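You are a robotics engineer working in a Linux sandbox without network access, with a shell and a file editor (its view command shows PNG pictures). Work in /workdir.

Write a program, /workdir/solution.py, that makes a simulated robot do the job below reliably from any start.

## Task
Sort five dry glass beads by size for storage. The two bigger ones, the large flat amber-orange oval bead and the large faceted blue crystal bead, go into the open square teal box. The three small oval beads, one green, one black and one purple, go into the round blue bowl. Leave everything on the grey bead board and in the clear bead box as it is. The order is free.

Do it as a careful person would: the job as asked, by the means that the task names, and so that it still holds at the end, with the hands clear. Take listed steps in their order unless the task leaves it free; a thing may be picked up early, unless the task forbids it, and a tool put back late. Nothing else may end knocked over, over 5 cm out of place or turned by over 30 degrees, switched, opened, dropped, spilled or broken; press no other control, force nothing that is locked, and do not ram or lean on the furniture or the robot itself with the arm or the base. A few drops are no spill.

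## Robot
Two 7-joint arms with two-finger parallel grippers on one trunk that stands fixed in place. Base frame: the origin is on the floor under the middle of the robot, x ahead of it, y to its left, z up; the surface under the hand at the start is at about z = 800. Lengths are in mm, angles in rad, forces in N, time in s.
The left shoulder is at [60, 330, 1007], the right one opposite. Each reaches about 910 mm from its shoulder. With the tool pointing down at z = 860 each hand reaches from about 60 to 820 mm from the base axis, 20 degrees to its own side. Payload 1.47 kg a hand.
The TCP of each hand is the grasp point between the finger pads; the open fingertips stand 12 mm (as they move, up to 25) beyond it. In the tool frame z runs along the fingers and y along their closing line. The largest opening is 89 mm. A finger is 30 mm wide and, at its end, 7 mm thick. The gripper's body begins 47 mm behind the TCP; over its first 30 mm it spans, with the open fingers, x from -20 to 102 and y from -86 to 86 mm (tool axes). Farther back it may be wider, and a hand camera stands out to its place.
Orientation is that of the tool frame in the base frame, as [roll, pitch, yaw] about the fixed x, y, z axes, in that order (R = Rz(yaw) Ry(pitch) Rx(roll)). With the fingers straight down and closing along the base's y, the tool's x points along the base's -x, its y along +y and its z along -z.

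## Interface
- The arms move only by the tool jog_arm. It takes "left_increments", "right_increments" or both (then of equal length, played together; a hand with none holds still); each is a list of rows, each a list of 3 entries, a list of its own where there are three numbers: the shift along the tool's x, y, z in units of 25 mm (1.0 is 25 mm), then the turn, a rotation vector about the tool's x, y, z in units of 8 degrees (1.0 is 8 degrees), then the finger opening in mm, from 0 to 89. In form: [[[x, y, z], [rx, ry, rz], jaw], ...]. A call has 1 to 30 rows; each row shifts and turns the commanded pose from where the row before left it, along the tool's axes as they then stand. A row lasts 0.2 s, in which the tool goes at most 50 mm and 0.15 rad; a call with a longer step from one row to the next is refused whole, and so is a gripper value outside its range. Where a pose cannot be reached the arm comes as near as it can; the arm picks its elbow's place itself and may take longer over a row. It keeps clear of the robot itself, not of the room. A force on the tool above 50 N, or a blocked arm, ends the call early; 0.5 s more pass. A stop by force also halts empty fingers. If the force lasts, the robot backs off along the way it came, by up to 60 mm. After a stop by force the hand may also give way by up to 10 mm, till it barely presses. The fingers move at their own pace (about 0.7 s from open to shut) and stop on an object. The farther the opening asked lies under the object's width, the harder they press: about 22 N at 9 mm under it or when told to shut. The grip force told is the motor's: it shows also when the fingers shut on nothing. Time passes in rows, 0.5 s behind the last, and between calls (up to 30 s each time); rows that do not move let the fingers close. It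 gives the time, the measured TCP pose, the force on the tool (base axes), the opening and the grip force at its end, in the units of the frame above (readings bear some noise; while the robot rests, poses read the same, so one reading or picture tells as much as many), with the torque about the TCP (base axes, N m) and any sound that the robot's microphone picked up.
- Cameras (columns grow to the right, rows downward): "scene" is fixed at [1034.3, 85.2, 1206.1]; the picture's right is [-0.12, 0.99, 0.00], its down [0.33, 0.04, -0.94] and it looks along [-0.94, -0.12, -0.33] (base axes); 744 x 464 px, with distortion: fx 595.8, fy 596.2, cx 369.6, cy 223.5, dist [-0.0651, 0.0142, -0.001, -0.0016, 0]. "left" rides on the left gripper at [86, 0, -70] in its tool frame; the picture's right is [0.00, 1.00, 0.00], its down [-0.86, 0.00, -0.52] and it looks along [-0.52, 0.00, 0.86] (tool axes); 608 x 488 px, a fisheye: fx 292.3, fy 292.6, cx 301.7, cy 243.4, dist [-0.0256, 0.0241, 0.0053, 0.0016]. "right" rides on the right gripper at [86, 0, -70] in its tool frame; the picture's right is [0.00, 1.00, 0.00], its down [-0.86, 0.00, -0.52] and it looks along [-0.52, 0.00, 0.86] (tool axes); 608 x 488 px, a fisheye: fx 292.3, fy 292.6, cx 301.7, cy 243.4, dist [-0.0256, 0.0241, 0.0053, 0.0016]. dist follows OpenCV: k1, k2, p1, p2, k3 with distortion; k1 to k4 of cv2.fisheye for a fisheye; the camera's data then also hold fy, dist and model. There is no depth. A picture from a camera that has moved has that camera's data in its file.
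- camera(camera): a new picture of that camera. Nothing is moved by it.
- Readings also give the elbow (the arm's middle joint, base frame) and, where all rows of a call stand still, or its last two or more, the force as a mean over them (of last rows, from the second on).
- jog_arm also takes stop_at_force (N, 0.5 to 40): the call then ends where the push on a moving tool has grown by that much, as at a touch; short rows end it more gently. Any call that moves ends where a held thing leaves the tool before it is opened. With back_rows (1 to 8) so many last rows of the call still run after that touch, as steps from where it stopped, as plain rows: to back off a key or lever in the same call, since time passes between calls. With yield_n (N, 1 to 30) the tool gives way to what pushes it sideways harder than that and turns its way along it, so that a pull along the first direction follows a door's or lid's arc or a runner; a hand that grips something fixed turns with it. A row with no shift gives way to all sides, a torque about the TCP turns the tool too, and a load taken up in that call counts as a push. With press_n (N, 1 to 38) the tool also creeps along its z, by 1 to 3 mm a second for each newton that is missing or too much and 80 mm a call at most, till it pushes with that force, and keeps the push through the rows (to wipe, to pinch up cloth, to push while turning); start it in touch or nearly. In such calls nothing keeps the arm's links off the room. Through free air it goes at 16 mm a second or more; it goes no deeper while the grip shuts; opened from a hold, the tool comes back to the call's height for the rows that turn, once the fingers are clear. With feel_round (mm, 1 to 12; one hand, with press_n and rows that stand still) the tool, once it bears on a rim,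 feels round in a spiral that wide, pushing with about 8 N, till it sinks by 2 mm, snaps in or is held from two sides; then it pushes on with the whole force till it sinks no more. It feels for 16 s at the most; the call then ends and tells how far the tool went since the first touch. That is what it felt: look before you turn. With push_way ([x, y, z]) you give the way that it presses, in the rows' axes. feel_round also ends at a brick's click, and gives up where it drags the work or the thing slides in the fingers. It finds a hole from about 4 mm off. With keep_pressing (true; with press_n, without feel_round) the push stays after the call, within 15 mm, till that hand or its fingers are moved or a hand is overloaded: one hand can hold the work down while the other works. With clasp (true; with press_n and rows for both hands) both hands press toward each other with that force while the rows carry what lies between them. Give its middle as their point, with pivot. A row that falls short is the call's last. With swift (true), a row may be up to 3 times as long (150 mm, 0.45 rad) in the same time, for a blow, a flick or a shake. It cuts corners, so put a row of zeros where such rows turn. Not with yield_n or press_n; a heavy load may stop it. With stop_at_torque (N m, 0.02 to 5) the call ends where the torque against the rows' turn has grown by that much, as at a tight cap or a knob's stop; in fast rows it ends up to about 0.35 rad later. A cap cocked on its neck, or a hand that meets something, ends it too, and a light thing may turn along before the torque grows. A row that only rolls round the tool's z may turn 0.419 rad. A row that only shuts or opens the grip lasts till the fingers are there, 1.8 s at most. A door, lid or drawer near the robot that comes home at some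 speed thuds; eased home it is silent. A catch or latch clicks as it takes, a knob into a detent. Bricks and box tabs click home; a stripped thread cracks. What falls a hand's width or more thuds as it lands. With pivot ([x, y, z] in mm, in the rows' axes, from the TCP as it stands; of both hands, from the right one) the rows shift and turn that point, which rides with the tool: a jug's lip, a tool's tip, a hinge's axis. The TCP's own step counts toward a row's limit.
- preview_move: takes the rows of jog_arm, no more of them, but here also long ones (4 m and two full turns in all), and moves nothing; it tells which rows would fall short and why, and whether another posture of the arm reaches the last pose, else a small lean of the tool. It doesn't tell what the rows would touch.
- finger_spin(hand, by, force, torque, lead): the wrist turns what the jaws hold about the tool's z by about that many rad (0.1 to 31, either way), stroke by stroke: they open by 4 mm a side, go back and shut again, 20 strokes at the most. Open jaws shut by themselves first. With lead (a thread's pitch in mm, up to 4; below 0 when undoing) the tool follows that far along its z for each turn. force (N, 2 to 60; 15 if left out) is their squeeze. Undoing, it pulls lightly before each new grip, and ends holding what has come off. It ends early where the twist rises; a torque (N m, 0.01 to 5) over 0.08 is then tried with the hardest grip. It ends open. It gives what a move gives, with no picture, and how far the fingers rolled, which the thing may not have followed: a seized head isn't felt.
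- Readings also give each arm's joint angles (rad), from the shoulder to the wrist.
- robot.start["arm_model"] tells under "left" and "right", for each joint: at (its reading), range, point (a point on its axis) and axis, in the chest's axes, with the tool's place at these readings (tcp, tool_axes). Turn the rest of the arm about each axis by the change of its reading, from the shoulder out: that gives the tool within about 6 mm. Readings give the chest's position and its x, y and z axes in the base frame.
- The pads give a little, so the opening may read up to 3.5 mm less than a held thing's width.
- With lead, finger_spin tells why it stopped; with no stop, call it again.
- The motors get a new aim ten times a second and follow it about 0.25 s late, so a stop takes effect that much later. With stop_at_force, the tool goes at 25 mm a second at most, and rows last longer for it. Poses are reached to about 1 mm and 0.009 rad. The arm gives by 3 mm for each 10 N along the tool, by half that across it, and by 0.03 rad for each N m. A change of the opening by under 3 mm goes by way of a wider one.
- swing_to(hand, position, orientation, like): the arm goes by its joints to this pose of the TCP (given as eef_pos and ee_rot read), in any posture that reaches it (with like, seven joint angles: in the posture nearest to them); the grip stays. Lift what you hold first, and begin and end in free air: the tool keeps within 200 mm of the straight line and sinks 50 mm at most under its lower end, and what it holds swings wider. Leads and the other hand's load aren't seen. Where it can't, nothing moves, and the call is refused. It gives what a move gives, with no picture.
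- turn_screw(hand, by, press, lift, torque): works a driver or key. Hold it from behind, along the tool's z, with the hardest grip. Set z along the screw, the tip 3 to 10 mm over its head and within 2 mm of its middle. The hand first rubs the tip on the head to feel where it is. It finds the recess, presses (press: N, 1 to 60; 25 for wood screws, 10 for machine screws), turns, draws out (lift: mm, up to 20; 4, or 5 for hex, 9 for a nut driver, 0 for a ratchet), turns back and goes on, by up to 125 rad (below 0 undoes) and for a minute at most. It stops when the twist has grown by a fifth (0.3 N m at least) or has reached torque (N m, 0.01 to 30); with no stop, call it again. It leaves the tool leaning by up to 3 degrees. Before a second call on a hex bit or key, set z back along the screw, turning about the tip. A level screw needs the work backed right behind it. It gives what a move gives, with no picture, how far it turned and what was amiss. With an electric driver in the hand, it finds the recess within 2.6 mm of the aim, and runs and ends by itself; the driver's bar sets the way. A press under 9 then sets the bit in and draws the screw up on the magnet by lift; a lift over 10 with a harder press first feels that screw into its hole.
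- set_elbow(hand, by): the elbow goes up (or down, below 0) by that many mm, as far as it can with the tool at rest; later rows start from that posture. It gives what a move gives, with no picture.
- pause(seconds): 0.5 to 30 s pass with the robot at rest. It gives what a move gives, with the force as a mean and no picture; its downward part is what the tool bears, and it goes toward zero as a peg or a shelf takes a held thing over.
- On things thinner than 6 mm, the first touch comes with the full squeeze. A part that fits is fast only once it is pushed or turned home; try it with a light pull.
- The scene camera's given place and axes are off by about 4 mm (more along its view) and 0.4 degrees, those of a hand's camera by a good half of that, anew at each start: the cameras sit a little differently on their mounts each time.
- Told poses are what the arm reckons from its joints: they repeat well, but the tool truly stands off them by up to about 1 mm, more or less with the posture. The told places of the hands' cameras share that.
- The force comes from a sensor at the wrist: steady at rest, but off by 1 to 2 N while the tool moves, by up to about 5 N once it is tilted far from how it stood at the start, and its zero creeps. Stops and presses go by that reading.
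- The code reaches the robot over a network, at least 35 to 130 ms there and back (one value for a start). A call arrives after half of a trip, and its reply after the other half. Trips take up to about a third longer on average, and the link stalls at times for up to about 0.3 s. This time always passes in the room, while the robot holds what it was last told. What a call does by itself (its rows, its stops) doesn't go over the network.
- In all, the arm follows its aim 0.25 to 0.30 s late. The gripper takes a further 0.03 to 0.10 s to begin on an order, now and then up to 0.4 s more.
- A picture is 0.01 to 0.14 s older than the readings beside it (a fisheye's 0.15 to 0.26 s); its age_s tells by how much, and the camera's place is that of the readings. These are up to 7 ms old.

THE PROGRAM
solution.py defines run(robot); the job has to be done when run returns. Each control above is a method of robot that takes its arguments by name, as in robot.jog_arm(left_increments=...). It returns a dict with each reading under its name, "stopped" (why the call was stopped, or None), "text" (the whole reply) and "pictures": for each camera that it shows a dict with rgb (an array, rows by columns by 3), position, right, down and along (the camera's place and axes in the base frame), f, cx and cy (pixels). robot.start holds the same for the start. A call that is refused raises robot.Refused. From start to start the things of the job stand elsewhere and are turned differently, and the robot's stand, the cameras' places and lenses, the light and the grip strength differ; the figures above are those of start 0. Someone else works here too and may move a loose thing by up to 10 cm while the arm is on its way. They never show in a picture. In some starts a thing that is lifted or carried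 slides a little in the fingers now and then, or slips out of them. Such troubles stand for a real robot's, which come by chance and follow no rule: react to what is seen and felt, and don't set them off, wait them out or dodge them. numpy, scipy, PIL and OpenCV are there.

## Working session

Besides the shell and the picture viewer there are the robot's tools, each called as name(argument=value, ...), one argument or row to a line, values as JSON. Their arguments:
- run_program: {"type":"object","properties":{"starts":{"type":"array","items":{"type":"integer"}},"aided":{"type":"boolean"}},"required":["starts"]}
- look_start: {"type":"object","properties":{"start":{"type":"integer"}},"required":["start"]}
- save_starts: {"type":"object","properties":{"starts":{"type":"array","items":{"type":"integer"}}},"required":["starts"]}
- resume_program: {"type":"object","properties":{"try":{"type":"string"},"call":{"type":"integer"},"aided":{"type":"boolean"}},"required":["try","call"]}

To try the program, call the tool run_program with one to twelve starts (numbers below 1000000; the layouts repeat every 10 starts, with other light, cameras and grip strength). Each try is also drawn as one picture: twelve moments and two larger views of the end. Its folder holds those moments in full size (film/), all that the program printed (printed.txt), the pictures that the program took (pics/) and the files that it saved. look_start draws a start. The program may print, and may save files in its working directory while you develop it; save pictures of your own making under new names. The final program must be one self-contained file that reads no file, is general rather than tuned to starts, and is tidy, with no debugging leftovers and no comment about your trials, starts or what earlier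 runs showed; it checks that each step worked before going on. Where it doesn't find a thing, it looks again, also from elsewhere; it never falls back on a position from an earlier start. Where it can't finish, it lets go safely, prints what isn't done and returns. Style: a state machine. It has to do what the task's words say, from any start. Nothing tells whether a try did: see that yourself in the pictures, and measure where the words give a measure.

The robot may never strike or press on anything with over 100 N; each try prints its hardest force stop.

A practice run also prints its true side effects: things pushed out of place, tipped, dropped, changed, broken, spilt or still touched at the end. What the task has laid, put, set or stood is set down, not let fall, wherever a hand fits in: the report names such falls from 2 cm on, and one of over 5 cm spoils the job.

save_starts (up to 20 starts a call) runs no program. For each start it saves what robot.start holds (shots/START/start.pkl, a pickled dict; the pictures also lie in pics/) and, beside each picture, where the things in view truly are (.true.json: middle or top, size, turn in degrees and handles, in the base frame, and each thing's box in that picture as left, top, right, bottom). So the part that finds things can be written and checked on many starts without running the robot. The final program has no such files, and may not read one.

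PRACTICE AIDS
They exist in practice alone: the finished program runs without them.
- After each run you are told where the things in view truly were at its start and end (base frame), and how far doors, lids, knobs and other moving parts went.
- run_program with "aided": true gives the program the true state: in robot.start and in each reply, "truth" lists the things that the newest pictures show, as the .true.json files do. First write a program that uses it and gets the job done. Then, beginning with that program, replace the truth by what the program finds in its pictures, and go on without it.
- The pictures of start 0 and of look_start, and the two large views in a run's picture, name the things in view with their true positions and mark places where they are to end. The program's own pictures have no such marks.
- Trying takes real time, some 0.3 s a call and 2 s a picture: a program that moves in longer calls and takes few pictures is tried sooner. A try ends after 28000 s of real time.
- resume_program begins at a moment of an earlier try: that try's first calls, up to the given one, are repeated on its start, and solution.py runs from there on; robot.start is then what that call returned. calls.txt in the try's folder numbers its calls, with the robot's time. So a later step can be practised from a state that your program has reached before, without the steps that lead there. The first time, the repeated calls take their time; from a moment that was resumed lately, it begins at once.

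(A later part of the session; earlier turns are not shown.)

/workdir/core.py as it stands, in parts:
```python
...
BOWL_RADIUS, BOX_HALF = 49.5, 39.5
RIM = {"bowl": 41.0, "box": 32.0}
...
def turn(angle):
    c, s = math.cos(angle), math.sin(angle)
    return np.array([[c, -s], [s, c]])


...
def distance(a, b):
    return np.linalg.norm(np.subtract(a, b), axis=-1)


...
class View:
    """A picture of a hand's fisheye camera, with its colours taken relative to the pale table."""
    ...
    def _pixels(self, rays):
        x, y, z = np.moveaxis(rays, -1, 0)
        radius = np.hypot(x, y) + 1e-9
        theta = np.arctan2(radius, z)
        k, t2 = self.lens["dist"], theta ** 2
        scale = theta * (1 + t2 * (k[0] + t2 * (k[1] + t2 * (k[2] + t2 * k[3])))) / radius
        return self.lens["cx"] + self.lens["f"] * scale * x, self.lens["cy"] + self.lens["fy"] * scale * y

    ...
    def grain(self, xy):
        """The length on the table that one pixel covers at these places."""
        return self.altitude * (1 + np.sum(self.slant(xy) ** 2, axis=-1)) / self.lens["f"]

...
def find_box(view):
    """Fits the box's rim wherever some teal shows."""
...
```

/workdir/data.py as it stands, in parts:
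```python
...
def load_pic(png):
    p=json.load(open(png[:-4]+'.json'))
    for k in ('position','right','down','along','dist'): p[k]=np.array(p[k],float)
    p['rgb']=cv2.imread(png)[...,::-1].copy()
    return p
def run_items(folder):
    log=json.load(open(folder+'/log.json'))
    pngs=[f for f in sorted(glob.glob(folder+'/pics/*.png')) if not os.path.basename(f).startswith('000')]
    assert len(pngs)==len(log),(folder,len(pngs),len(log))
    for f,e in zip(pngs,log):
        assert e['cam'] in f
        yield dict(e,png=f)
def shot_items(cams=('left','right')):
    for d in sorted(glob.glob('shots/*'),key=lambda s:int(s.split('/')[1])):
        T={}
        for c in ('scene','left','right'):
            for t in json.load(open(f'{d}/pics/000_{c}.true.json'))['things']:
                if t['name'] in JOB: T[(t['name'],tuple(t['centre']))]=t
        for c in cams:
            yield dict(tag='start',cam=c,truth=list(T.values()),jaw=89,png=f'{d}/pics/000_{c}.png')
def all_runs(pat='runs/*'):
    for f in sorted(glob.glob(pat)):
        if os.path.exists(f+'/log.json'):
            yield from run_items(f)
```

```bash
cd /workdir && awk '/STATE aim amber/{c++} c==1' runs/004_start6/trace.txt | head -90; cat data.py replay.py eval_c.py
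```

```text
STATE aim amber left 
  86 l t=153.8 [296.0, 151.3, 899.8] yaw -2.363 w 38.4 j7 -1.702 F -0.1  
  87 LOOK l amber@table(298,151) s1.00 e1.7; black@bowl(413,98) s0.91 e2.2; bowl(419,84) s0.68 e2.0; green@bowl(417,70) s1.00 e5.7; purple@bowl(438,72) s0.45 e10.0
  88 l t=156.5 [298.3, 151.6, 874.6] yaw -2.262 w 38.7 j7 -1.613 F 0.1  
  89 LOOK l amber@table(297,151) s1.00 e1.3; bowl(419,85) s0.62 e2.1; green@bowl(416,70) s1.00 e5.5
STATE grasp amber left Spot(xy=array([296.99708114, 151.09618622]), heading=np.float64(0.8726646259971648), opening=39, height=0.0)
  90 l t=159.0 [296.9, 150.7, 873.5] yaw -2.271 w 38.7 j7 -1.627 F 0.2  
  91 l t=161.6 [296.3, 151.3, 834.0] yaw -2.271 w 38.4 j7 -1.618 F 0.4  
  92 l t=163.8 [297.1, 150.8, 824.7] yaw -2.271 w 38.7 j7 -1.618 F 0.2 stopped in row 8 (left hand): TOUCH; the commanded p 
  93 l t=164.6 [297.0, 151.2, 826.9] yaw -2.271 w 38.7 j7 -1.618 F 0.2  
  94 l t=166.1 [297.0, 151.2, 826.9] yaw -2.271 w 22.4 j7 -1.618 F 0.0  
  95 l t=167.7 [296.5, 151.6, 873.4] yaw -2.271 w 22.4 j7 -1.618 F -0.2  
STATE carry amber left 
  96 l t=169.2 [285.9, 81.0, 874.5] yaw -2.016 w 22.4 j7 -1.232 F -0.1  
  97 l t=171.0 [314.2, -27.4, 873.6] yaw -1.766 w 22.4 j7 -0.806 F -0.2  
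STATE line_up amber left 
  98 LOOK l box(311,-44) s1.45 e1.1
  99 l t=173.1 [308.5, -60.2, 874.1] yaw -1.728 w 22.4 j7 -0.7 F 0.1  
  100 LOOK l 
  101 l t=175.6 [297.3, -133.5, 874.1] yaw -1.726 w 22.4 j7 -0.545 F -0.1  
  102 LOOK l 
  103 l t=178.9 [324.4, 44.7, 874.2] yaw -1.726 w 22.4 j7 -0.935 F 0.2  
  104 LOOK l box(311,-45) s1.62 e1.3
  105 l t=182.2 [308.2, -62.0, 874.0] yaw -1.743 w 22.4 j7 -0.7 F -0.2  
  106 LOOK l 
  107 l t=185.1 [203.8, -26.3, 874.9] yaw -1.743 w 22.4 j7 -0.63 F 0.0  
  108 LOOK l box(309,-45) s1.24 e1.1
  109 l t=187.9 [306.2, -60.2, 873.4] yaw -1.759 w 22.4 j7 -0.716 F 0.0  
  110 LOOK l box(274,-67) s0.57 e41.9
  111 l t=190.5 [271.5, -82.8, 874.9] yaw -1.698 w 22.4 j7 -0.56 F 0.0  
  112 LOOK l 
  113 l t=193.3 [384.0, -81.0, 873.9] yaw -1.697 w 22.4 j7 -0.728 F 0.1  
  114 LOOK l box(302,-45) s0.58 e7.8
  115 l t=196.3 [300.2, -60.5, 873.3] yaw -1.698 w 22.4 j7 -0.639 F 0.2  
  116 LOOK l box(274,-67) s0.58 e42.7
  117 l t=198.5 [272.0, -83.6, 874.8] yaw -1.675 w 22.0 j7 -0.539 F 0.0  
  118 LOOK l 
  119 l t=201.8 [257.5, -236.7, 873.5] yaw -1.674 w 22.0 j7 -0.314 F 0.1  
  120 LOOK l 
STATE put_back amber left 
  121 l t=206.8 [295.2, 151.7, 875.2] yaw -2.262 w 22.0 j7 -1.648 F 0.1  
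  122 l t=209.2 [295.2, 151.8, 839.4] yaw -2.271 w 22.0 j7 -1.651 F 0.0  
  123 l t=212.0 [294.9, 151.9, 827.3] yaw -2.271 w 21.6 j7 -1.66 F 0.6 stopped in row 10 (left hand): TOUCH; the commanded  
  124 l t=213.4 [294.9, 151.9, 827.3] yaw -2.271 w 39.3 j7 -1.66 F 0.1  
  125 l t=215.0 [295.0, 151.9, 873.8] yaw -2.271 w 39.3 j7 -1.656 F -0.1  
STATE choose amber left 
STATE search amber left 
  126 l t=216.8 [320.7, 156.4, 939.8] yaw -2.962 w 88.4 j7 -2.332 F 0.0  
  127 LOOK l amber@table(296,152) s1.00 e0.9; black@bowl(415,95) s1.00 e2.8; bowl(419,82) s0.82 e2.7; box(310,-47) s0.83 e2.5
STATE choose amber left 
import json,glob,pickle,os
import numpy as np, cv2
JOB=('faceted crystal bead','gift box','flat oval glass bead','oval bead','bead bowl')
def load_pic(png):
    p=json.load(open(png[:-4]+'.json'))
    for k in ('position','right','down','along','dist'): p[k]=np.array(p[k],float)
    p['rgb']=cv2.imread(png)[...,::-1].copy()
    return p
def run_items(folder):
    log=json.load(open(folder+'/log.json'))
    pngs=[f for f in sorted(glob.glob(folder+'/pics/*.png')) if not os.path.basename(f).startswith('000')]
    assert len(pngs)==len(log),(folder,len(pngs),len(log))
    for f,e in zip(pngs,log):
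        assert e['cam'] in f
        yield dict(e,png=f)
def shot_items(cams=('left','right')):
    for d in sorted(glob.glob('shots/*'),key=lambda s:int(s.split('/')[1])):
        T={}
        for c in ('scene','left','right'):
            for t in json.load(open(f'{d}/pics/000_{c}.true.json'))['things']:
                if t['name'] in JOB: T[(t['name'],tuple(t['centre']))]=t
        for c in cams:
            yield dict(tag='start',cam=c,truth=list(T.values()),jaw=89,png=f'{d}/pics/000_{c}.png')
def all_runs(pat='runs/*'):
    for f in sorted(glob.glob(pat)):
        if os.path.exists(f+'/log.json'):
            yield from run_items(f)
# replays logged picture sequences through World and compares with truth
import sys,time,glob
from data import *; from core import *
NAME={'green':'oval bead','black':'oval bead','purple':'oval bead','amber':'flat oval glass bead','crystal':'faceted crystal bead','bowl':'bead bowl','box':'gift box'}
for f in sorted(glob.glob(sys.argv[1])):
    W=World(); E={}; t0=time.time(); n=0
    for it in run_items(f):
        W.take_in(it['cam'],load_pic(it['png']),it['jaw'],[k for k in KINDS if k.name not in W.beads or any(t['name']==NAME[k.name] for t in it['truth'])] if it['tag'] not in('lifted','over') else []); n+=1
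        for nme in W.fresh:
            o=W.vessels.get(nme) or W.beads[nme]
            e=min([distance(o.xy,t['centre'][:2]) for t in it['truth'] if t['name']==NAME[nme]]+[99])
            if e>10 and e!=99 or (e==99 and nme in W.beads and o.place=='table'): print('   big',it['png'][-13:],it['tag'],nme,getattr(o,'place',''),o.xy.round(),round(o.score,2),round(e,1))
            elif nme!='crystal' and e<99: E.setdefault(it['tag'],[]).append(e)
    print(f,round((time.time()-t0)/n,2),'s',np.round(W.mounts.errors*np.tile([1,1,1,57,57,57],2),1),{k:np.percentile(v,[50,100]).round(1).tolist() for k,v in E.items()})
import sys,time
from data import *; from core import *
res={}
t0=time.time(); n=0
items=list(shot_items())+list(all_runs(sys.argv[1]))
for it in items:
    p=load_pic(it['png']); v=View(p,it["jaw"],np.zeros(6)); n+=1
    for name,f in (('bead bowl',find_bowl),('gift box',find_box)):
        r=f(v); T=[t for t in it['truth'] if t['name']==name]
        if T:
            e=r.xy-T[0]['centre'][:2]; da=(np.degrees(r.angle)-T[0]['yaw']+45)%90-45 if 'box' in name else 0
            res.setdefault(name,[]).append((it['tag'],np.linalg.norm(e),da,r.score,it['png']))
        else: res.setdefault(name,[]).append((it['tag'],999,0,r.score,it['png']))
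print('s/pic',(time.time()-t0)/n)
for name,R in res.items():
    print(name)
    for tag in sorted({r[0] for r in R}):
        g=np.array([r[1:4] for r in R if r[0]==tag]); ok=(g[:,0]<8)
        print('  %-9s n=%3d ok=%3d'%(tag,len(g),ok.sum()),'err',np.percentile(g[ok,0],[50,100]).round(1) if ok.any() else '','ang',np.abs(g[ok,1]).max().round(1) if ok.any() else '','score ok',np.percentile(g[ok,2],[0,10,50]).round(2) if ok.any() else '','bad',np.sort(g[~ok,2])[::-1][:4].round(2))
    print('  worst bad',[(r[4],round(r[1]),round(r[3],2)) for r in sorted(R,key=lambda r:-r[3]) if r[1]>=8][:4])
```

```bash
cd /workdir && ls runs/004_start6/pics | head -50 | tr '\n' ' '; cat > mont.py <<'E'
import sys,cv2,numpy as np
# mont.py out cols files...
out,cols,fs=sys.argv[1],int(sys.argv[2]),sys.argv[3:]
ims=[cv2.imread(f) for f in fs]
for im,f in zip(ims,fs): cv2.putText(im,f.split('/')[-1],(5,20),0,0.6,(0,0,255),2)
while len(ims)%cols: ims.append(np.zeros_like(ims[0]))
cv2.imwrite(out,np.vstack([np.hstack(ims[i:i+cols]) for i in range(0,len(ims),cols)]))
E
head -110 runs/004_start6/calls.txt | tail -15 | cut -c1-150
```

```text
000_left.json 000_left.png 000_right.json 000_right.png 000_scene.json 000_scene.png 003_right.json 003_right.png 004_left.json 004_left.png 009_right.json 009_right.png 011_right.json 011_right.png 023_right.json 023_right.png 025_right.json 025_right.png 034_right.json 034_right.png 037_right.json 037_right.png 040_right.json 040_right.png 052_right.json 052_right.png 054_right.json 054_right.png 063_right.json 063_right.png 066_right.json 066_right.png 068_right.json 068_right.png 079_right.json 079_right.png 081_right.json 081_right.png 084_right.json 084_right.png 095_right.json 095_right.png 097_right.json 097_right.png 106_right.json 106_right.png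 110_left.json 110_left.png 112_left.json 112_left.png 96 169.2 s jog_arm
97 171.0 s jog_arm
98 171.0 s camera
99 173.1 s jog_arm
100 173.2 s camera
101 175.6 s jog_arm
102 175.7 s camera
103 178.9 s jog_arm
104 178.9 s camera
105 182.2 s jog_arm
106 182.3 s camera
107 185.1 s jog_arm
108 185.1 s camera
109 187.9 s jog_arm
110 187.9 s camera
```

```bash
cd /workdir && python3 -c "
from data import *
for i,it in enumerate(run_items('runs/004_start6')):
    if i<40: print(it['png'][-13:],it['tag'],it['jaw'],it['t'],end=' | ')
"
```

```text
003_right.png survey 88.8 3.0 | /004_left.png survey 88.8 3.0 | 009_right.png aim 29.6 11.3 | 011_right.png aim 29.6 16.0 | 023_right.png line_up 11.6 32.4 | 025_right.png line_up 11.6 34.7 | 034_right.png check 88.8 45.4 | 037_right.png aim 29.6 49.8 | 040_right.png aim 29.6 55.6 | 052_right.png line_up 11.6 72.8 | 054_right.png line_up 11.6 77.1 | 063_right.png check 88.8 88.8 | 066_right.png aim 30.0 94.2 | 068_right.png aim 30.0 96.3 | 079_right.png aim 30.0 109.3 | 081_right.png aim 30.0 112.1 | 084_right.png aim 30.0 114.1 | 095_right.png line_up 11.6 131.4 | 097_right.png line_up 11.6 134.5 | 106_right.png check 88.8 145.9 | /110_left.png aim 38.4 153.8 | /112_left.png aim 38.7 156.5 | /122_left.png line_up 22.4 171.0 | /125_left.png line_up 22.4 173.1 | /127_left.png line_up 22.4 175.6 | /129_left.png line_up 22.4 178.9 | /131_left.png line_up 22.4 182.2 | /134_left.png line_up 22.4 185.1 | /136_left.png line_up 22.4 187.9 | /138_left.png line_up 22.4 190.5 | /141_left.png line_up 22.4 193.3 | /143_left.png line_up 22.4 196.3 | /145_left.png line_up 22.0 198.5 | /147_left.png line_up 22.0 201.8 | /155_left.png search 88.4 216.8 | /158_left.png aim 39.3 221.2 | /160_left.png aim 39.3 223.9 | /170_left.png line_up 22.4 238.9 | /172_left.png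 line_up 22.4 241.2 | /174_left.png line_up 22.4 243.7 | 
```

```bash
cd /workdir && P=runs/004_start6/pics; python3 mont.py view/m1.png 3 $P/122_left.png $P/125_left.png $P/127_left.png $P/129_left.png $P/131_left.png $P/136_left.png
```

```text
(no output)
```

View /workdir/view/m1.png

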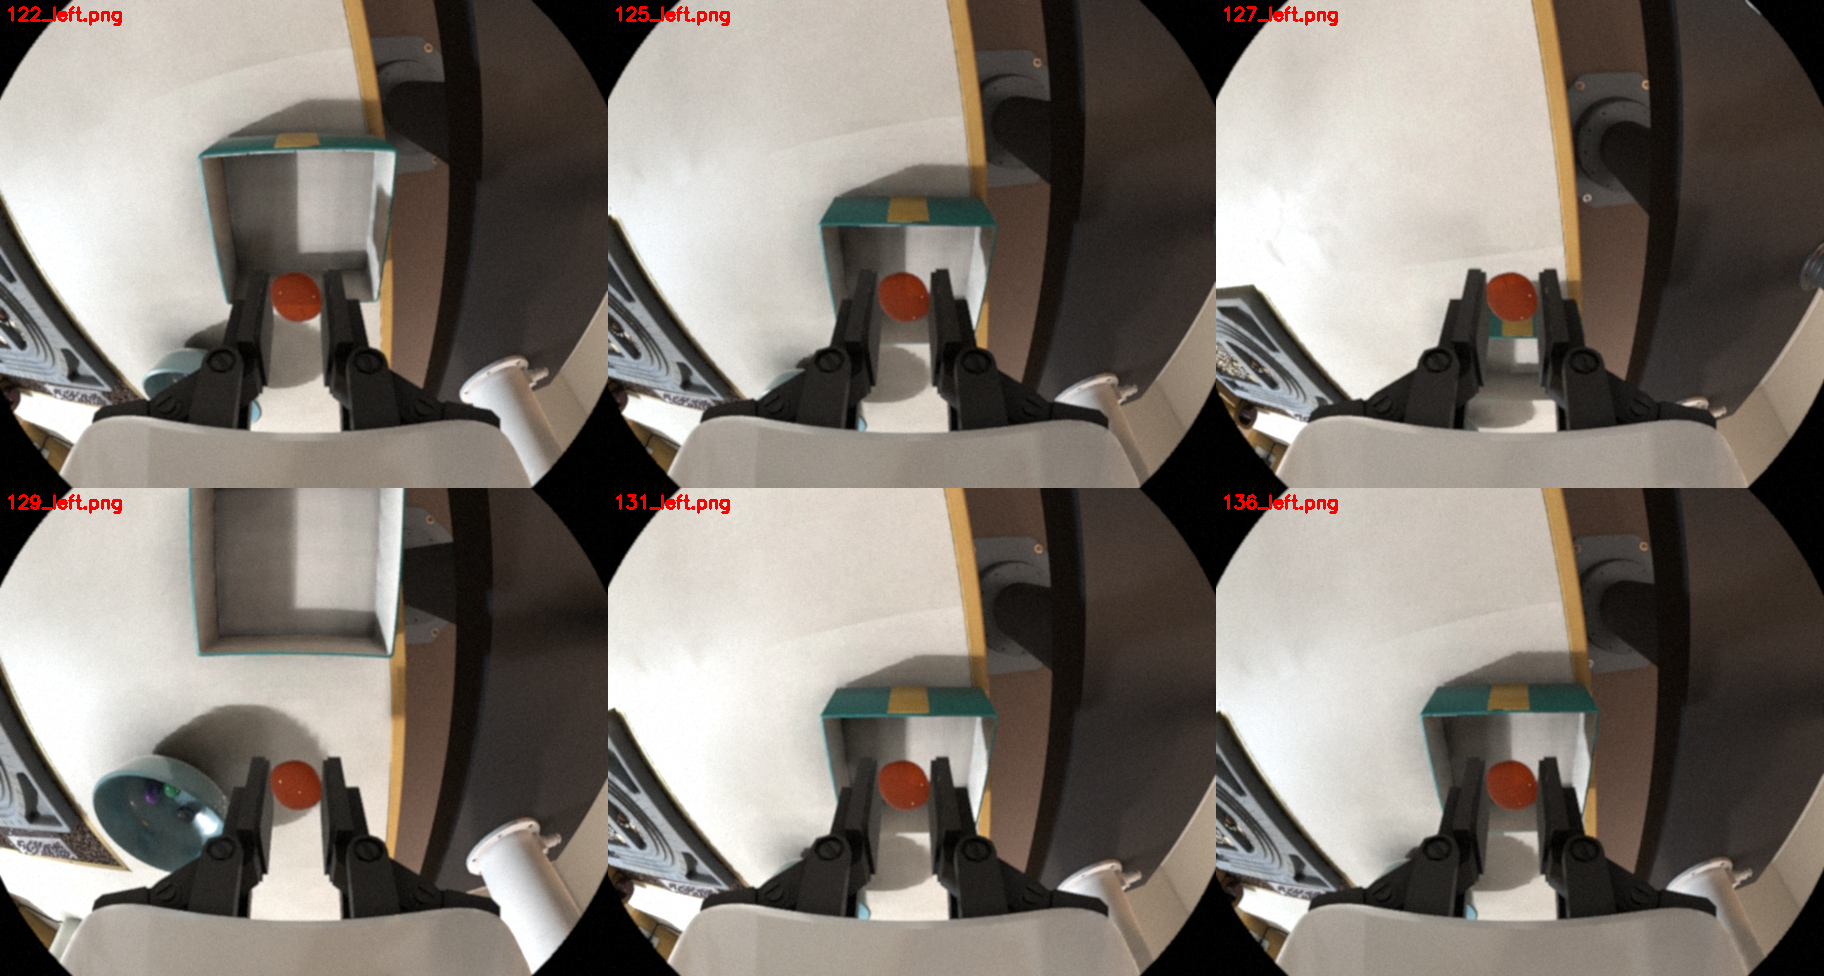

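```bash
cd /workdir && awk '/STATE aim crystal/{c++} c>=1' runs/004_start7/trace.txt | cut -c1-220 | head -110
```

```text
STATE aim crystal right 
  399 r t=761.0 [382.4, -66.8, 900.1] yaw 0.96 w 48.3 j7 -0.262 F -0.9  
  400 LOOK r bowl(371,-38) s0.93 e1.4; box(498,-8) s0.66 e24.4; green@bowl(371,-27) s1.00 e1.1; purple@bowl(378,-41) s1.00 e0.7
STATE choose crystal right 
STATE search crystal right 
  401 r t=767.4 [407.3, -69.1, 939.0] yaw 2.967 w 88.4 j7 -2.306 F -0.4  
  402 LOOK r bowl(371,-40) s0.86 e1.2; box(510,14) s1.29 e1.4; green@bowl(372,-28) s1.00 e2.5; purple@bowl(381,-41) s1.00 e2.7
  403 r t=772.9 [377.3, -90.1, 1020.4] yaw 1.395 w 88.4 j7 -0.712 F -0.7  
  404 LOOK r bowl(371,-38) s0.91 e1.4; box(508,14) s1.25 e1.4; green@bowl(371,-26) s1.00 e1.3; purple@bowl(379,-40) s1.00 e1.1
  405 r t=779.5 [425.9, -190.3, 1020.4] yaw 3.14 w 88.4 j7 -2.618 F -0.8  
  406 LOOK r bowl(372,-40) s0.87 e2.2; box(509,14) s0.79 e0.4; green@bowl(372,-26) s1.00 e2.6; purple@bowl(381,-39) s1.00 e3.0
  407 r t=784.2 [380.0, -399.8, 1019.9] yaw 2.644 w 88.4 j7 -2.47 F -0.3  
  408 l t=786.4 [427.7, 189.6, 1018.9] yaw -3.138 w 88.4 j7 -1.939 F 0.6  
  409 LOOK l amber@table(414,321) s1.00 e1.8; bowl(369,-37) s0.86 e2.4; box(506,12) s0.85 e3.6; crystal@table(508,294) s1.00 e3.7; green@bowl(370,-28) s1.00 e0.9; purple@bowl(378,-44) s1.00 e3.8
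STATE choose crystal left 
STATE aim crystal left 
  410 l t=793.5 [507.4, 294.1, 900.3] yaw -1.044 w 48.3 j7 -0.251 F 0.7  
  411 LOOK l crystal@table(508,297) s1.00 e2.9
  412 l t=796.6 [508.1, 296.5, 873.6] yaw -1.312 w 48.3 j7 -0.487 F 0.5  
  413 LOOK l crystal@table(508,297) s1.00 e3.3
STATE grasp crystal left Spot(xy=array([508.30794194, 296.99306567]), heading=np.float64(-0.08726646259971647), opening=48, height=0.0)
  414 l t=802.3 [507.8, 296.7, 873.4] yaw 3.056 w 48.3 j7 -2.321 F 0.3  
  415 l t=805.2 [508.3, 296.5, 832.2] yaw 3.058 w 48.3 j7 -2.304 F 0.9  
  416 l t=807.6 [508.2, 296.8, 822.6] yaw 3.058 w 48.3 j7 -2.306 F 1.3 stopped in row 9 (left hand): TOUCH; the commanded p 
  417 l t=808.5 [507.9, 296.9, 825.8] yaw 3.058 w 48.3 j7 -2.304 F 0.7  
  418 l t=810.2 [507.9, 296.9, 825.7] yaw 3.058 w 21.8 j7 -2.304 F 0.7  
  419 l t=811.9 [508.1, 296.8, 873.6] yaw 3.058 w 21.8 j7 -2.323 F 0.5  
STATE carry crystal left 
  420 l t=813.7 [512.5, 202.8, 874.7] yaw -2.663 w 21.8 j7 -1.607 F 0.6  
  421 l t=816.2 [517.0, 29.1, 873.9] yaw -2.096 w 21.8 j7 -0.859 F 0.3  
STATE line_up crystal left 
  422 LOOK l box(508,14) s1.44 e0.8
  423 l t=819.6 [500.7, 0.8, 874.1] yaw -2.058 w 21.8 j7 -0.766 F 0.6  
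  424 LOOK l bowl(370,-39) s0.59 e0.1; green@bowl(369,-26) s0.90 e1.6; purple@bowl(375,-39) s0.93 e3.2
  425 l t=822.6 [484.6, -28.3, 874.2] yaw -2.064 w 0.0 j7 -0.723 F 0.5 stopped in row 4 (left hand): the held thing left the tool; the commanded pose is now the measured o 
STATE choose crystal left 
STATE search crystal left 
  426 l t=824.9 [511.7, -21.9, 940.6] yaw -2.967 w 88.7 j7 -1.695 F 0.7  
  427 LOOK l bowl(370,-38) s0.55 e0.9; box(508,14) s1.17 e1.4; crystal@table(509,-39) s1.00 e4.0; green@bowl(370,-26) s1.00 e0.8; purple@bowl(378,-40) s1.00 e0.5
STATE choose crystal left 
STATE aim crystal left 
  428 l t=832.0 [509.6, -38.8, 899.6] yaw -0.866 w 47.6 j7 0.354 F 0.8  
  429 LOOK l box(508,16) s1.38 e2.5; crystal@table(510,-38) s1.00 e4.3
  430 l t=835.3 [509.7, -39.2, 874.4] yaw -0.878 w 47.9 j7 0.358 F 0.8  
  431 LOOK l crystal@table(509,-38) s1.00 e4.3
STATE grasp crystal left Spot(xy=array([509.45482926, -38.48323946]), heading=np.float64(2.2689280275926285), opening=48, height=0.0)
  432 l t=838.0 [510.0, -37.4, 872.7] yaw -0.867 w 47.6 j7 0.365 F 0.8  
  433 l t=840.0 [509.6, -37.9, 854.3] yaw -0.867 w 47.6 j7 0.379 F 1.3 stopped in row 7 (left hand): TOUCH; the commanded p 
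STATE choose crystal left 
STATE aim crystal left 
  434 l t=841.4 [510.3, -37.1, 873.8] yaw -0.867 w 47.6 j7 0.365 F 0.5  
  435 l t=842.2 [509.6, -38.6, 900.6] yaw -0.874 w 47.6 j7 0.342 F 0.7  
  436 LOOK l box(508,15) s1.40 e1.7; crystal@table(510,-38) s1.00 e4.2
  437 l t=845.0 [509.5, -39.2, 873.5] yaw -0.875 w 47.6 j7 0.361 F 0.8  
  438 LOOK l crystal@table(510,-38) s1.00 e4.5
STATE grasp crystal left Spot(xy=array([509.7485635 , -37.92895717]), heading=np.float64(2.181661564992912), opening=48, height=0.0)
  439 l t=847.6 [509.2, -38.2, 874.2] yaw -0.96 w 47.6 j7 0.281 F 0.8  
  440 l t=849.7 [509.5, -38.0, 854.6] yaw -0.958 w 47.9 j7 0.293 F 1.8 stopped in row 7 (left hand): TOUCH; the commanded p 
STATE choose crystal left 
STATE aim crystal left 
  441 l t=851.1 [509.1, -37.5, 874.4] yaw -0.958 w 47.6 j7 0.281 F 0.6  
  442 l t=852.0 [510.6, -38.1, 899.3] yaw -0.958 w 47.6 j7 0.262 F 0.6  
  443 LOOK l box(509,16) s0.86 e1.7; crystal@table(510,-39) s1.00 e3.0
  444 l t=855.5 [508.5, -39.3, 874.1] yaw -0.874 w 47.6 j7 0.361 F 0.7  
  445 LOOK l crystal@table(510,-38) s1.00 e3.4
STATE grasp crystal left Spot(xy=array([509.79508508, -38.37318161]), heading=np.float64(2.2689280275926285), opening=48, height=0.0)
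  446 l t=858.0 [510.9, -38.4, 874.6] yaw -0.874 w 47.6 j7 0.356 F 0.9  
  447 l t=860.0 [510.0, -38.3, 854.4] yaw -0.874 w 47.9 j7 0.37 F 1.8 stopped in row 7 (left hand): TOUCH; the commanded p 
STATE choose crystal left 
STATE aim crystal left 
  448 l t=861.4 [510.0, -38.3, 874.0] yaw -0.874 w 47.6 j7 0.36 F 0.5  
  449 l t=862.5 [510.9, -37.9, 900.1] yaw -0.874 w 47.6 j7 0.34 F 1.3  
  450 LOOK l box(507,15) s1.40 e2.6; crystal@table(509,-39) s1.00 e3.6
  451 l t=865.5 [507.9, -39.7, 873.8] yaw -0.874 w 47.6 j7 0.363 F 0.6  
  452 LOOK l crystal@table(508,-39) s1.00 e4.6
STATE grasp crystal left Spot(xy=array([507.68150937, -39.43660945]), heading=np.float64(2.2689280275926285), opening=48, height=0.0)
  453 l t=868.0 [507.9, -39.7, 873.9] yaw -0.874 w 47.6 j7 0.365 F 0.6  
  454 l t=870.1 [508.4, -39.6, 854.3] yaw -0.866 w 47.9 j7 0.384 F 1.8 stopped in row 7 (left hand): TOUCH; the commanded p 
STATE choose crystal left 
STATE aim crystal left 
  455 l t=871.5 [508.1, -39.3, 874.0] yaw -0.866 w 47.6 j7 0.368 F 0.6  
  456 l t=872.3 [508.0, -39.6, 899.9] yaw -0.873 w 47.6 j7 0.349 F 0.9  
  457 LOOK l box(507,14) s1.37 e2.5; crystal@table(509,-39) s1.00 e3.7
  458 l t=875.7 [508.3, -40.0, 874.4] yaw -0.874 w 47.6 j7 0.363 F 0.8  
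  459 LOOK l crystal@table(509,-39) s1.00 e3.7
STATE grasp crystal left Spot(xy=array([509.16879371, -38.55801924]), heading=np.float64(2.2689280275926285), opening=48, height=0.0)
  460 l t=878.5 [509.0, -37.9, 874.4] yaw -0.874 w 47.6 j7 0.361 F 0.6  
  461 l t=880.5 [508.9, -38.3, 854.5] yaw -0.874 w 47.9 j7 0.374 F 1.7 stopped in row 7 (left hand): TOUCH; the commanded p 
STATE choose crystal left 
STATE aim crystal left 
  462 l t=881.9 [509.0, -37.4, 873.8] yaw -0.874 w 47.6 j7 0.361 F 0.7  
  463 l t=882.8 [509.6, -39.1, 900.3] yaw -0.875 w 47.6 j7 0.34 F 0.9  
  464 LOOK l box(507,15) s1.40 e2.9; crystal@table(509,-39) s1.00 e3.6
  465 l t=886.0 [508.4, -39.6, 874.2] yaw -0.96 w 47.6 j7 0.281 F 0.8  
  466 LOOK l crystal@table(509,-39) s1.00 e3.5
STATE grasp crystal left Spot(xy=array([508.86183537, -39.42978552]), heading=np.float64(2.181661564992912), opening=48, height=0.0)
  467 l t=888.9 [509.1, -38.8, 873.5] yaw -0.958 w 47.6 j7 0.281 F 0.7  
  468 l t=891.0 [509.7, -40.1, 854.6] yaw -0.958 w 47.9 j7 0.293 F 1.4 stopped in row 7 (left hand): TOUCH; the commanded p 
STATE choose crystal left 
STATE verify crystal left 
  469 l t=892.0 [509.4, -38.8, 874.0] yaw -0.958 w 47.6 j7 0.281 F 0.6  
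  470 l t=893.7 [354.8, -16.9, 899.1] yaw -0.956 w 88.7 j7 0.539 F 1.1  
  471 LOOK l bowl(370,-39) s0.92 e0.4; box(508,14) s0.98 e1.6; crystal@table(508,-39) s1.00 e4.0; green@bowl(370,-26) s1.00 e0.9; purple@bowl(378,-39) s1.00 e0.9
  472 l t=898.0 [345.4, -34.4, 899.6] yaw -0.176 w 88.7 j7 1.239 F 0.4  
  473 LOOK l bowl(370,-38) s0.92 e1.1; green@bowl(370,-27) s1.00 e0.4; purple@bowl(377,-40) s1.00 e1.2
  474 l t=905.1 [394.8, -33.3, 900.4] yaw -2.967 w 88.7 j7 -1.408 F 0.8  
  475 LOOK l bowl(370,-38) s0.87 e0.7; green@bowl(371,-26) s1.00 e1.6; purple@bowl(380,-40) s1.00 e2.2
STATE choose None left 
STATE search black left 
  476 l t=910.2 [379.7, 400.1, 1020.7] yaw -2.642 w 88.7 j7 -1.829 F 1.0  
```

```bash
cd /workdir && nproc && cat > eval_box.py <<'E'
import sys,time,pickle
from multiprocessing import Pool
from data import *; import core; from core import *
cv2.setNumThreads(1)
def job(it):
    p=load_pic(it['png']); v=View(p,it["jaw"],np.zeros(6)); out=[]
    for name,f in (('bead bowl',find_bowl),('gift box',find_box)):
        r=f(v); T=[t for t in it['truth'] if t['name']==name]
        e=distance(r.xy,T[0]['centre'][:2]) if T else 999
        out.append((name,it['png'],it['tag'],it['jaw'],e,r.score,float(v.grain(r.xy)),v.altitude,r.xy))
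    return out
if __name__=='__main__':
    items=list(shot_items())+list(all_runs(sys.argv[1]))
    with Pool() as P: R=sum(P.map(job,items,8),[])
    pickle.dump(R,open('evalbox.pkl','wb'))
    for name in ('bead bowl','gift box'):
        print(name)
        for lo,hi in ((0,.6),(.6,.8),(.8,1.1),(1.1,1.5),(1.5,2),(2,9)):
            g=np.array([r[4:6] for r in R if r[0]==name and lo<=r[6]<hi]).reshape(-1,2); ok=g[:,0]<9
            print(' grain',lo,hi,'n',len(g),'ok',ok.sum(),np.percentile(g[ok,1],[0,10,25,50,90]).round(2) if ok.any() else '','bad',np.sort(g[~ok,1])[::-1][:8].round(2))
        print('  worst',[(r[1][5:],r[2],round(r[4]),round(r[5],2)) for r in sorted(R,key=lambda r:-r[5]) if r[4]>=9 and r[0]==name][:8])
E
time python3 eval_box.py 'runs/00[34]*'
```

```text
2
bead bowl
 grain 0 0.6 n 77 ok 37 [0.09 0.11 0.76 0.86 0.96] bad [0.06 0.06 0.06 0.05 0.05 0.05 0.05 0.05]
 grain 0.6 0.8 n 216 ok 173 [0.02 0.17 0.53 0.83 0.91] bad [0.16 0.15 0.15 0.15 0.14 0.14 0.14 0.14]
 grain 0.8 1.1 n 82 ok 34 [0.14 0.51 0.63 0.8  0.88] bad [0.14 0.1  0.1  0.1  0.1  0.1  0.09 0.09]
 grain 1.1 1.5 n 104 ok 46 [0.11 0.2  0.48 0.74 0.94] bad [0.84 0.51 0.36 0.31 0.26 0.19 0.18 0.18]
 grain 1.5 2 n 71 ok 46 [0.69 0.75 0.81 0.86 0.92] bad [0.83 0.58 0.53 0.53 0.46 0.27 0.15 0.13]
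 grain 2 9 n 80 ok 33 [0.35 0.5  0.56 0.79 0.87] bad [0.39 0.37 0.34 0.26 0.2  0.19 0.17 0.17]
  worst [('003_start2/pics/109_left.png', 'survey2', 11, 0.84), ('003_start1/pics/054_right.png', 'survey2', 9, 0.83), ('003_start5/pics/098_left.png', 'over', 13, 0.58), ('003_start5/pics/129_left.png', 'after', 10, 0.53), ('003_start5/pics/105_left.png', 'after', 10, 0.53), ('003_start1/pics/122_left.png', 'hover860', 46, 0.51), ('003_start5/pics/122_left.png', 'over', 9, 0.46), ('004_start7/pics/185_left.png', 'search', 686, 0.39)]
gift box
 grain 0 0.6 n 149 ok 36 [0.94 1.1  1.44 1.52 1.62] bad [0.77 0.76 0.71 0.68 0.66 0.65 0.63 0.62]
 grain 0.6 0.8 n 112 ok 39 [0.63 0.77 0.99 1.26 1.59] bad [1.05 0.81 0.81 0.79 0.79 0.69 0.67 0.66]
 grain 0.8 1.1 n 135 ok 82 [0.58 0.8  0.94 1.23 1.46] bad [0.68 0.67 0.66 0.63 0.62 0.6  0.57 0.55]
 grain 1.1 1.5 n 60 ok 25 [0.71 0.8  0.83 0.98 1.32] bad [0.55 0.52 0.47 0.46 0.45 0.43 0.4  0.39]
 grain 1.5 2 n 101 ok 49 [0.37 0.69 0.79 0.83 0.94] bad [0.99 0.98 0.97 0.95 0.53 0.53 0.52 0.48]
 grain 2 9 n 73 ok 35 [0.38 0.48 0.57 0.69 1.04] bad [0.51 0.49 0.47 0.45 0.43 0.4  0.39 0.38]
  worst [('003_start2/pics/123_left.png', 'over', 10, 1.05), ('003_start4/pics/029_right.png', 'survey2', 9, 0.99), ('003_start4/pics/003_right.png', 'survey', 10, 0.98), ('003_start4/pics/077_right.png', 'survey2', 9, 0.97), ('003_start4/pics/052_right.png', 'survey2', 9, 0.95), ('004_start6/pics/320_right.png', 'aim', 15, 0.81), ('004_start7/pics/263_left.png', 'line_up', 94, 0.81), ('004_start6/pics/396_right.png', 'aim', 15, 0.79)]
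real	2m59.818s
user	5m47.582s
sys	0m3.223s
```

```bash
cd /workdir && cat > moves.py <<'E'
# lists truth jumps of job things between pictures
import sys,glob
from data import *
for f in sorted(glob.glob(sys.argv[1])):
    last={}
    for it in run_items(f):
        for t in it['truth']:
            if t['name'] in('gift box','bead bowl'):
                c=np.array(t['centre'][:2])
                if t['name'] in last and np.linalg.norm(c-last[t['name']])>3: print(f,it['png'][-13:],it['tag'],it['t'],t['name'],last[t['name']],'->',c)
                last[t['name']]=c
E
python3 moves.py 'runs/00[34]*'; grep -c "held thing left" runs/004*/trace.txt; grep -A12 "STATE grasp amber" runs/004_start7/trace.txt | grep -o " w [0-9.]*" | tr '\n' ' ' | head -c 1500
```

```text
runs/003_start3 054_right.png after 62.8 bead bowl [537.  18.] -> [535.  21.]
runs/004_start6/trace.txt:1
runs/004_start7/trace.txt:1
runs/004_start8/trace.txt:0
 w 39.1  w 39.1  w 39.1  w 39.1  w 21.1  w 21.1  w 21.1  w 21.1  w 21.1  w 38.8  w 38.8  w 38.8  w 38.8  w 20.7  w 20.7  w 20.7  w 20.7  w 20.7  w 39.1  w 39.1  w 39.1  w 39.1  w 21.1  w 21.1  w 21.1  w 21.1  w 21.1  w 39.1  w 39.1  w 39.1  w 39.1  w 20.7  w 20.7  w 20.7  w 20.7  w 20.7  w 38.8  w 38.8  w 38.8  w 38.8  w 20.7  w 20.7  w 20.1  w 20.1  w 20.1  w 38.8  w 38.8  w 38.8  w 38.8  w 20.7  w 20.7  w 20.7  w 20.7  w 20.7  w 38.8  w 38.8  w 38.4  w 38.8  w 20.7  w 20.7  w 20.7  w 20.7  w 20.7  w 38.8  w 38.8  w 38.8  w 38.8  w 20.7  w 20.7  w 20.7  w 20.7  w 20.7 
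```

```bash
cd /workdir && grep -B12 -A22 "held thing left" runs/004_start6/trace.txt | cut -c1-200; python3 - <<'E'
import pickle
R=pickle.load(open('/workdir/evalbox.pkl','rb'))
seen=[]
for r in sorted(R,key=lambda r:-r[5]):
    if r[0]=='gift box' and r[4]>=9 and r[5]>0.55: print(r[1][5:],r[2],round(r[4]),round(r[5],2),round(r[6],2),r[8].round(),end=' | ')
E
```

```text
  188 LOOK l 
  189 l t=319.5 [201.6, -24.7, 873.4] yaw -1.744 w 22.0 j7 -0.628 F -0.1  
  190 LOOK l box(309,-45) s1.26 e1.5
  191 l t=322.5 [306.2, -61.4, 873.5] yaw -1.759 w 22.0 j7 -0.716 F 0.0  
  192 LOOK l box(274,-68) s0.58 e42.3
  193 l t=325.2 [272.4, -83.5, 874.0] yaw -1.667 w 22.0 j7 -0.527 F 0.0  
  194 LOOK l 
  195 l t=328.1 [384.3, -77.8, 874.9] yaw -1.661 w 22.0 j7 -0.675 F -0.1  
  196 LOOK l 
  197 l t=332.3 [258.6, -237.4, 873.5] yaw -1.662 w 22.0 j7 -0.281 F 0.2  
  198 LOOK l 
STATE put_back amber left 
  199 l t=334.6 [267.4, -152.4, 873.9] yaw -1.818 w 0.0 j7 -0.545 F 0.1 stopped in row 6 (left hand): the held thing left the tool; the commanded pose is now the measured o 
  200 l t=336.2 [267.1, -153.3, 873.9] yaw -1.818 w 38.7 j7 -0.545 F 0.1  
  201 l t=337.0 [267.1, -153.3, 873.9] yaw -1.818 w 38.7 j7 -0.545 F 0.1  
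STATE choose amber left 
STATE search amber left 
  202 l t=341.0 [378.5, 401.1, 1021.2] yaw -2.64 w 88.8 j7 -2.604 F 0.0  
  203 r t=343.4 [292.2, -157.8, 939.9] yaw 2.965 w 88.8 j7 -1.581 F 0.1  
  204 LOOK r amber@table(314,-168) s1.00 e1.1; box(311,-45) s1.30 e0.8
STATE choose amber right 
STATE aim amber right 
  205 r t=348.7 [315.0, -168.0, 900.7] yaw 1.485 w 38.4 j7 -0.356 F 0.0  
  206 LOOK r amber@table(314,-167) s1.00 e0.3; box(308,-58) s0.82 e13.4
  207 r t=351.1 [314.0, -167.1, 874.1] yaw 1.487 w 38.4 j7 -0.347 F 0.4  
  208 LOOK r amber@table(313,-168) s1.00 e0.9; box(307,-59) s0.70 e14.7
STATE grasp amber right Spot(xy=array([ 313.27473498, -167.59238645]), heading=np.float64(-1.6580627893946132), opening=39, height=0.0)
  209 r t=353.1 [313.5, -167.1, 873.9] yaw 1.478 w 38.4 j7 -0.344 F 0.3  
  210 r t=355.9 [314.0, -167.3, 833.2] yaw 1.478 w 38.4 j7 -0.323 F 0.7  
  211 r t=358.0 [314.2, -166.6, 824.7] yaw 1.478 w 38.4 j7 -0.333 F 1.1 stopped in row 8 (right hand): TOUCH; the commanded  
  212 r t=359.0 [314.0, -167.2, 826.4] yaw 1.478 w 38.4 j7 -0.332 F 0.4  
  213 r t=360.6 [314.3, -167.4, 826.5] yaw 1.478 w 20.8 j7 -0.33 F 1.1  
  214 r t=362.3 [313.6, -167.6, 874.0] yaw 1.478 w 20.8 j7 -0.351 F 0.3  
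STATE carry amber right 
  215 r t=363.6 [309.1, -122.9, 873.9] yaw 1.442 w 20.8 j7 -0.253 F -0.1  
003_start2/pics/123_left.png over 10 1.05 0.61 [585.  -8.] | 003_start4/pics/029_right.png survey2 9 0.99 1.92 [389.  76.] | 003_start4/pics/003_right.png survey 10 0.98 1.93 [387.  75.] | 003_start4/pics/077_right.png survey2 9 0.97 1.93 [388.  75.] | 003_start4/pics/052_right.png survey2 9 0.95 1.93 [388.  74.] | 004_start6/pics/320_right.png aim 15 0.81 0.6 [308. -60.] | 004_start7/pics/263_left.png line_up 94 0.81 0.65 [589. -35.] | 004_start6/pics/396_right.png aim 15 0.79 0.6 [307. -60.] | 004_start6/pics/243_right.png aim 14 0.79 0.6 [307. -59.] | 004_start6/pics/358_right.png aim 15 0.77 0.6 [307. -60.] | 004_start6/pics/282_right.png aim 16 0.76 0.6 [307. -61.] | 003_start3/pics/020_right.png lifted 14 0.71 0.6 [398. -12.] | 004_start8/pics/034_right.png check 31 0.69 0.74 [454.  52.] | 003_start4/pics/019_right.png over 206 0.68 1.01 [602.  74.] | 004_start6/pics/245_right.png aim 16 0.68 0.51 [306. -60.] | 004_start7/pics/449_right.png aim 23 0.67 0.68 [500.  -7.] | 003_start4/pics/074_right.png after 208 0.67 1.1 [604.  76.] | 003_start4/pics/026_right.png after 209 0.66 1.05 [605.  76.] | 004_start8/pics/025_right.png line_up 27 0.66 0.68 [458.  54.] | 004_start6/pics/284_right.png aim 16 0.66 0.51 [307. -60.] | 004_start6/pics/322_right.png aim 17 0.65 0.51 [308. -62.] | 004_start6/pics/360_right.png aim 17 0.63 0.51 [307. -62.] | 003_start4/pics/067_right.png over 203 0.63 1.1 [598.  85.] | 003_start2/pics/099_left.png over 82 0.62 0.83 [654. -25.] | 003_start3/pics/022_right.png over 50 0.62 0.52 [452.  14.] | 004_start8/pics/022_right.png line_up 82 0.62 0.71 [411.  23.] | 003_start1/pics/108_left.png over 147 0.6 0.75 [283.  78.] | 003_start3/pics/030_right.png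 after 234 0.6 1.09 [613. 105.] | 004_start6/pics/143_left.png line_up 42 0.58 0.63 [275. -69.] | 004_start6/pics/136_left.png line_up 42 0.57 0.63 [276. -70.] | 004_start7/pics/438_left.png line_up 230 0.57 0.9 [ 309. -101.] | 004_start6/pics/227_left.png line_up 42 0.57 0.63 [276. -70.] | 004_start7/pics/532_right.png check 235 0.56 0.6 [287. -63.] | 004_start7/pics/011_right.png aim 123 0.56 0.67 [624. -29.] | 004_start6/pics/125_left.png line_up 40 0.56 0.63 [278. -69.] | 004_start7/pics/397_left.png line_up 229 0.55 0.86 [ 313. -104.] | 004_start6/pics/214_left.png line_up 41 0.55 0.64 [277. -69.] | 003_start4/pics/050_right.png after 206 0.55 1.15 [602.  77.] | 004_start7/pics/527_left.png verify 234 0.55 0.6 [285. -55.] | 
```

```bash
cd /workdir && cat > showbox.py <<'E'
import sys,json
from data import *; from core import *
def item(png):
    f=os.path.dirname(os.path.dirname(png))
    if png.startswith('shots'): return [i for i in shot_items() if i['png']==png][0]
    return [i for i in run_items(f) if i['png']==png][0]
def draw(im,v,box,col):
    c=np.array([[1,1],[1,-1],[-1,-1],[-1,1],[1,1]])*BOX_HALF
    pts=np.concatenate([np.linspace(a,b,12) for a,b in zip(c,c[1:])])@turn(box.angle).T+box.xy
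    rays=np.column_stack([pts-v.position[:2],np.full(len(pts),RIM['box']-v.altitude)])
    for u,w in zip(*v._pixels(rays@v.axes.T)): cv2.circle(im,(int(u),int(w)),1,col,-1)
if __name__=='__main__':
    ims=[]
    for n in sys.argv[1:]:
        png=n if n.startswith('shots') else 'runs/'+n
        it=item(png); p=load_pic(png); v=View(p,it['jaw'],np.zeros(6)); b=find_box(v)
        im=p['rgb'][...,::-1].copy(); im[v.unhidden==0]=im[v.unhidden==0]//2+np.uint8([0,0,60])
        draw(im,v,b,(0,0,255)); cv2.putText(im,f'{n} {b.score:.2f}',(5,20),0,0.5,(255,0,255),1); ims.append(im)
    while len(ims)%3: ims.append(ims[0]*0)
    cv2.imwrite('view/m1.png',np.vstack([np.hstack(ims[i:i+3]) for i in range(0,len(ims),3)]))
E
python3 showbox.py 004_start6/pics/320_right.png 004_start7/pics/263_left.png 003_start4/pics/019_right.png 004_start8/pics/034_right.png 004_start7/pics/449_right.png 004_start6/pics/136_left.png
```

```text
(no output)
```

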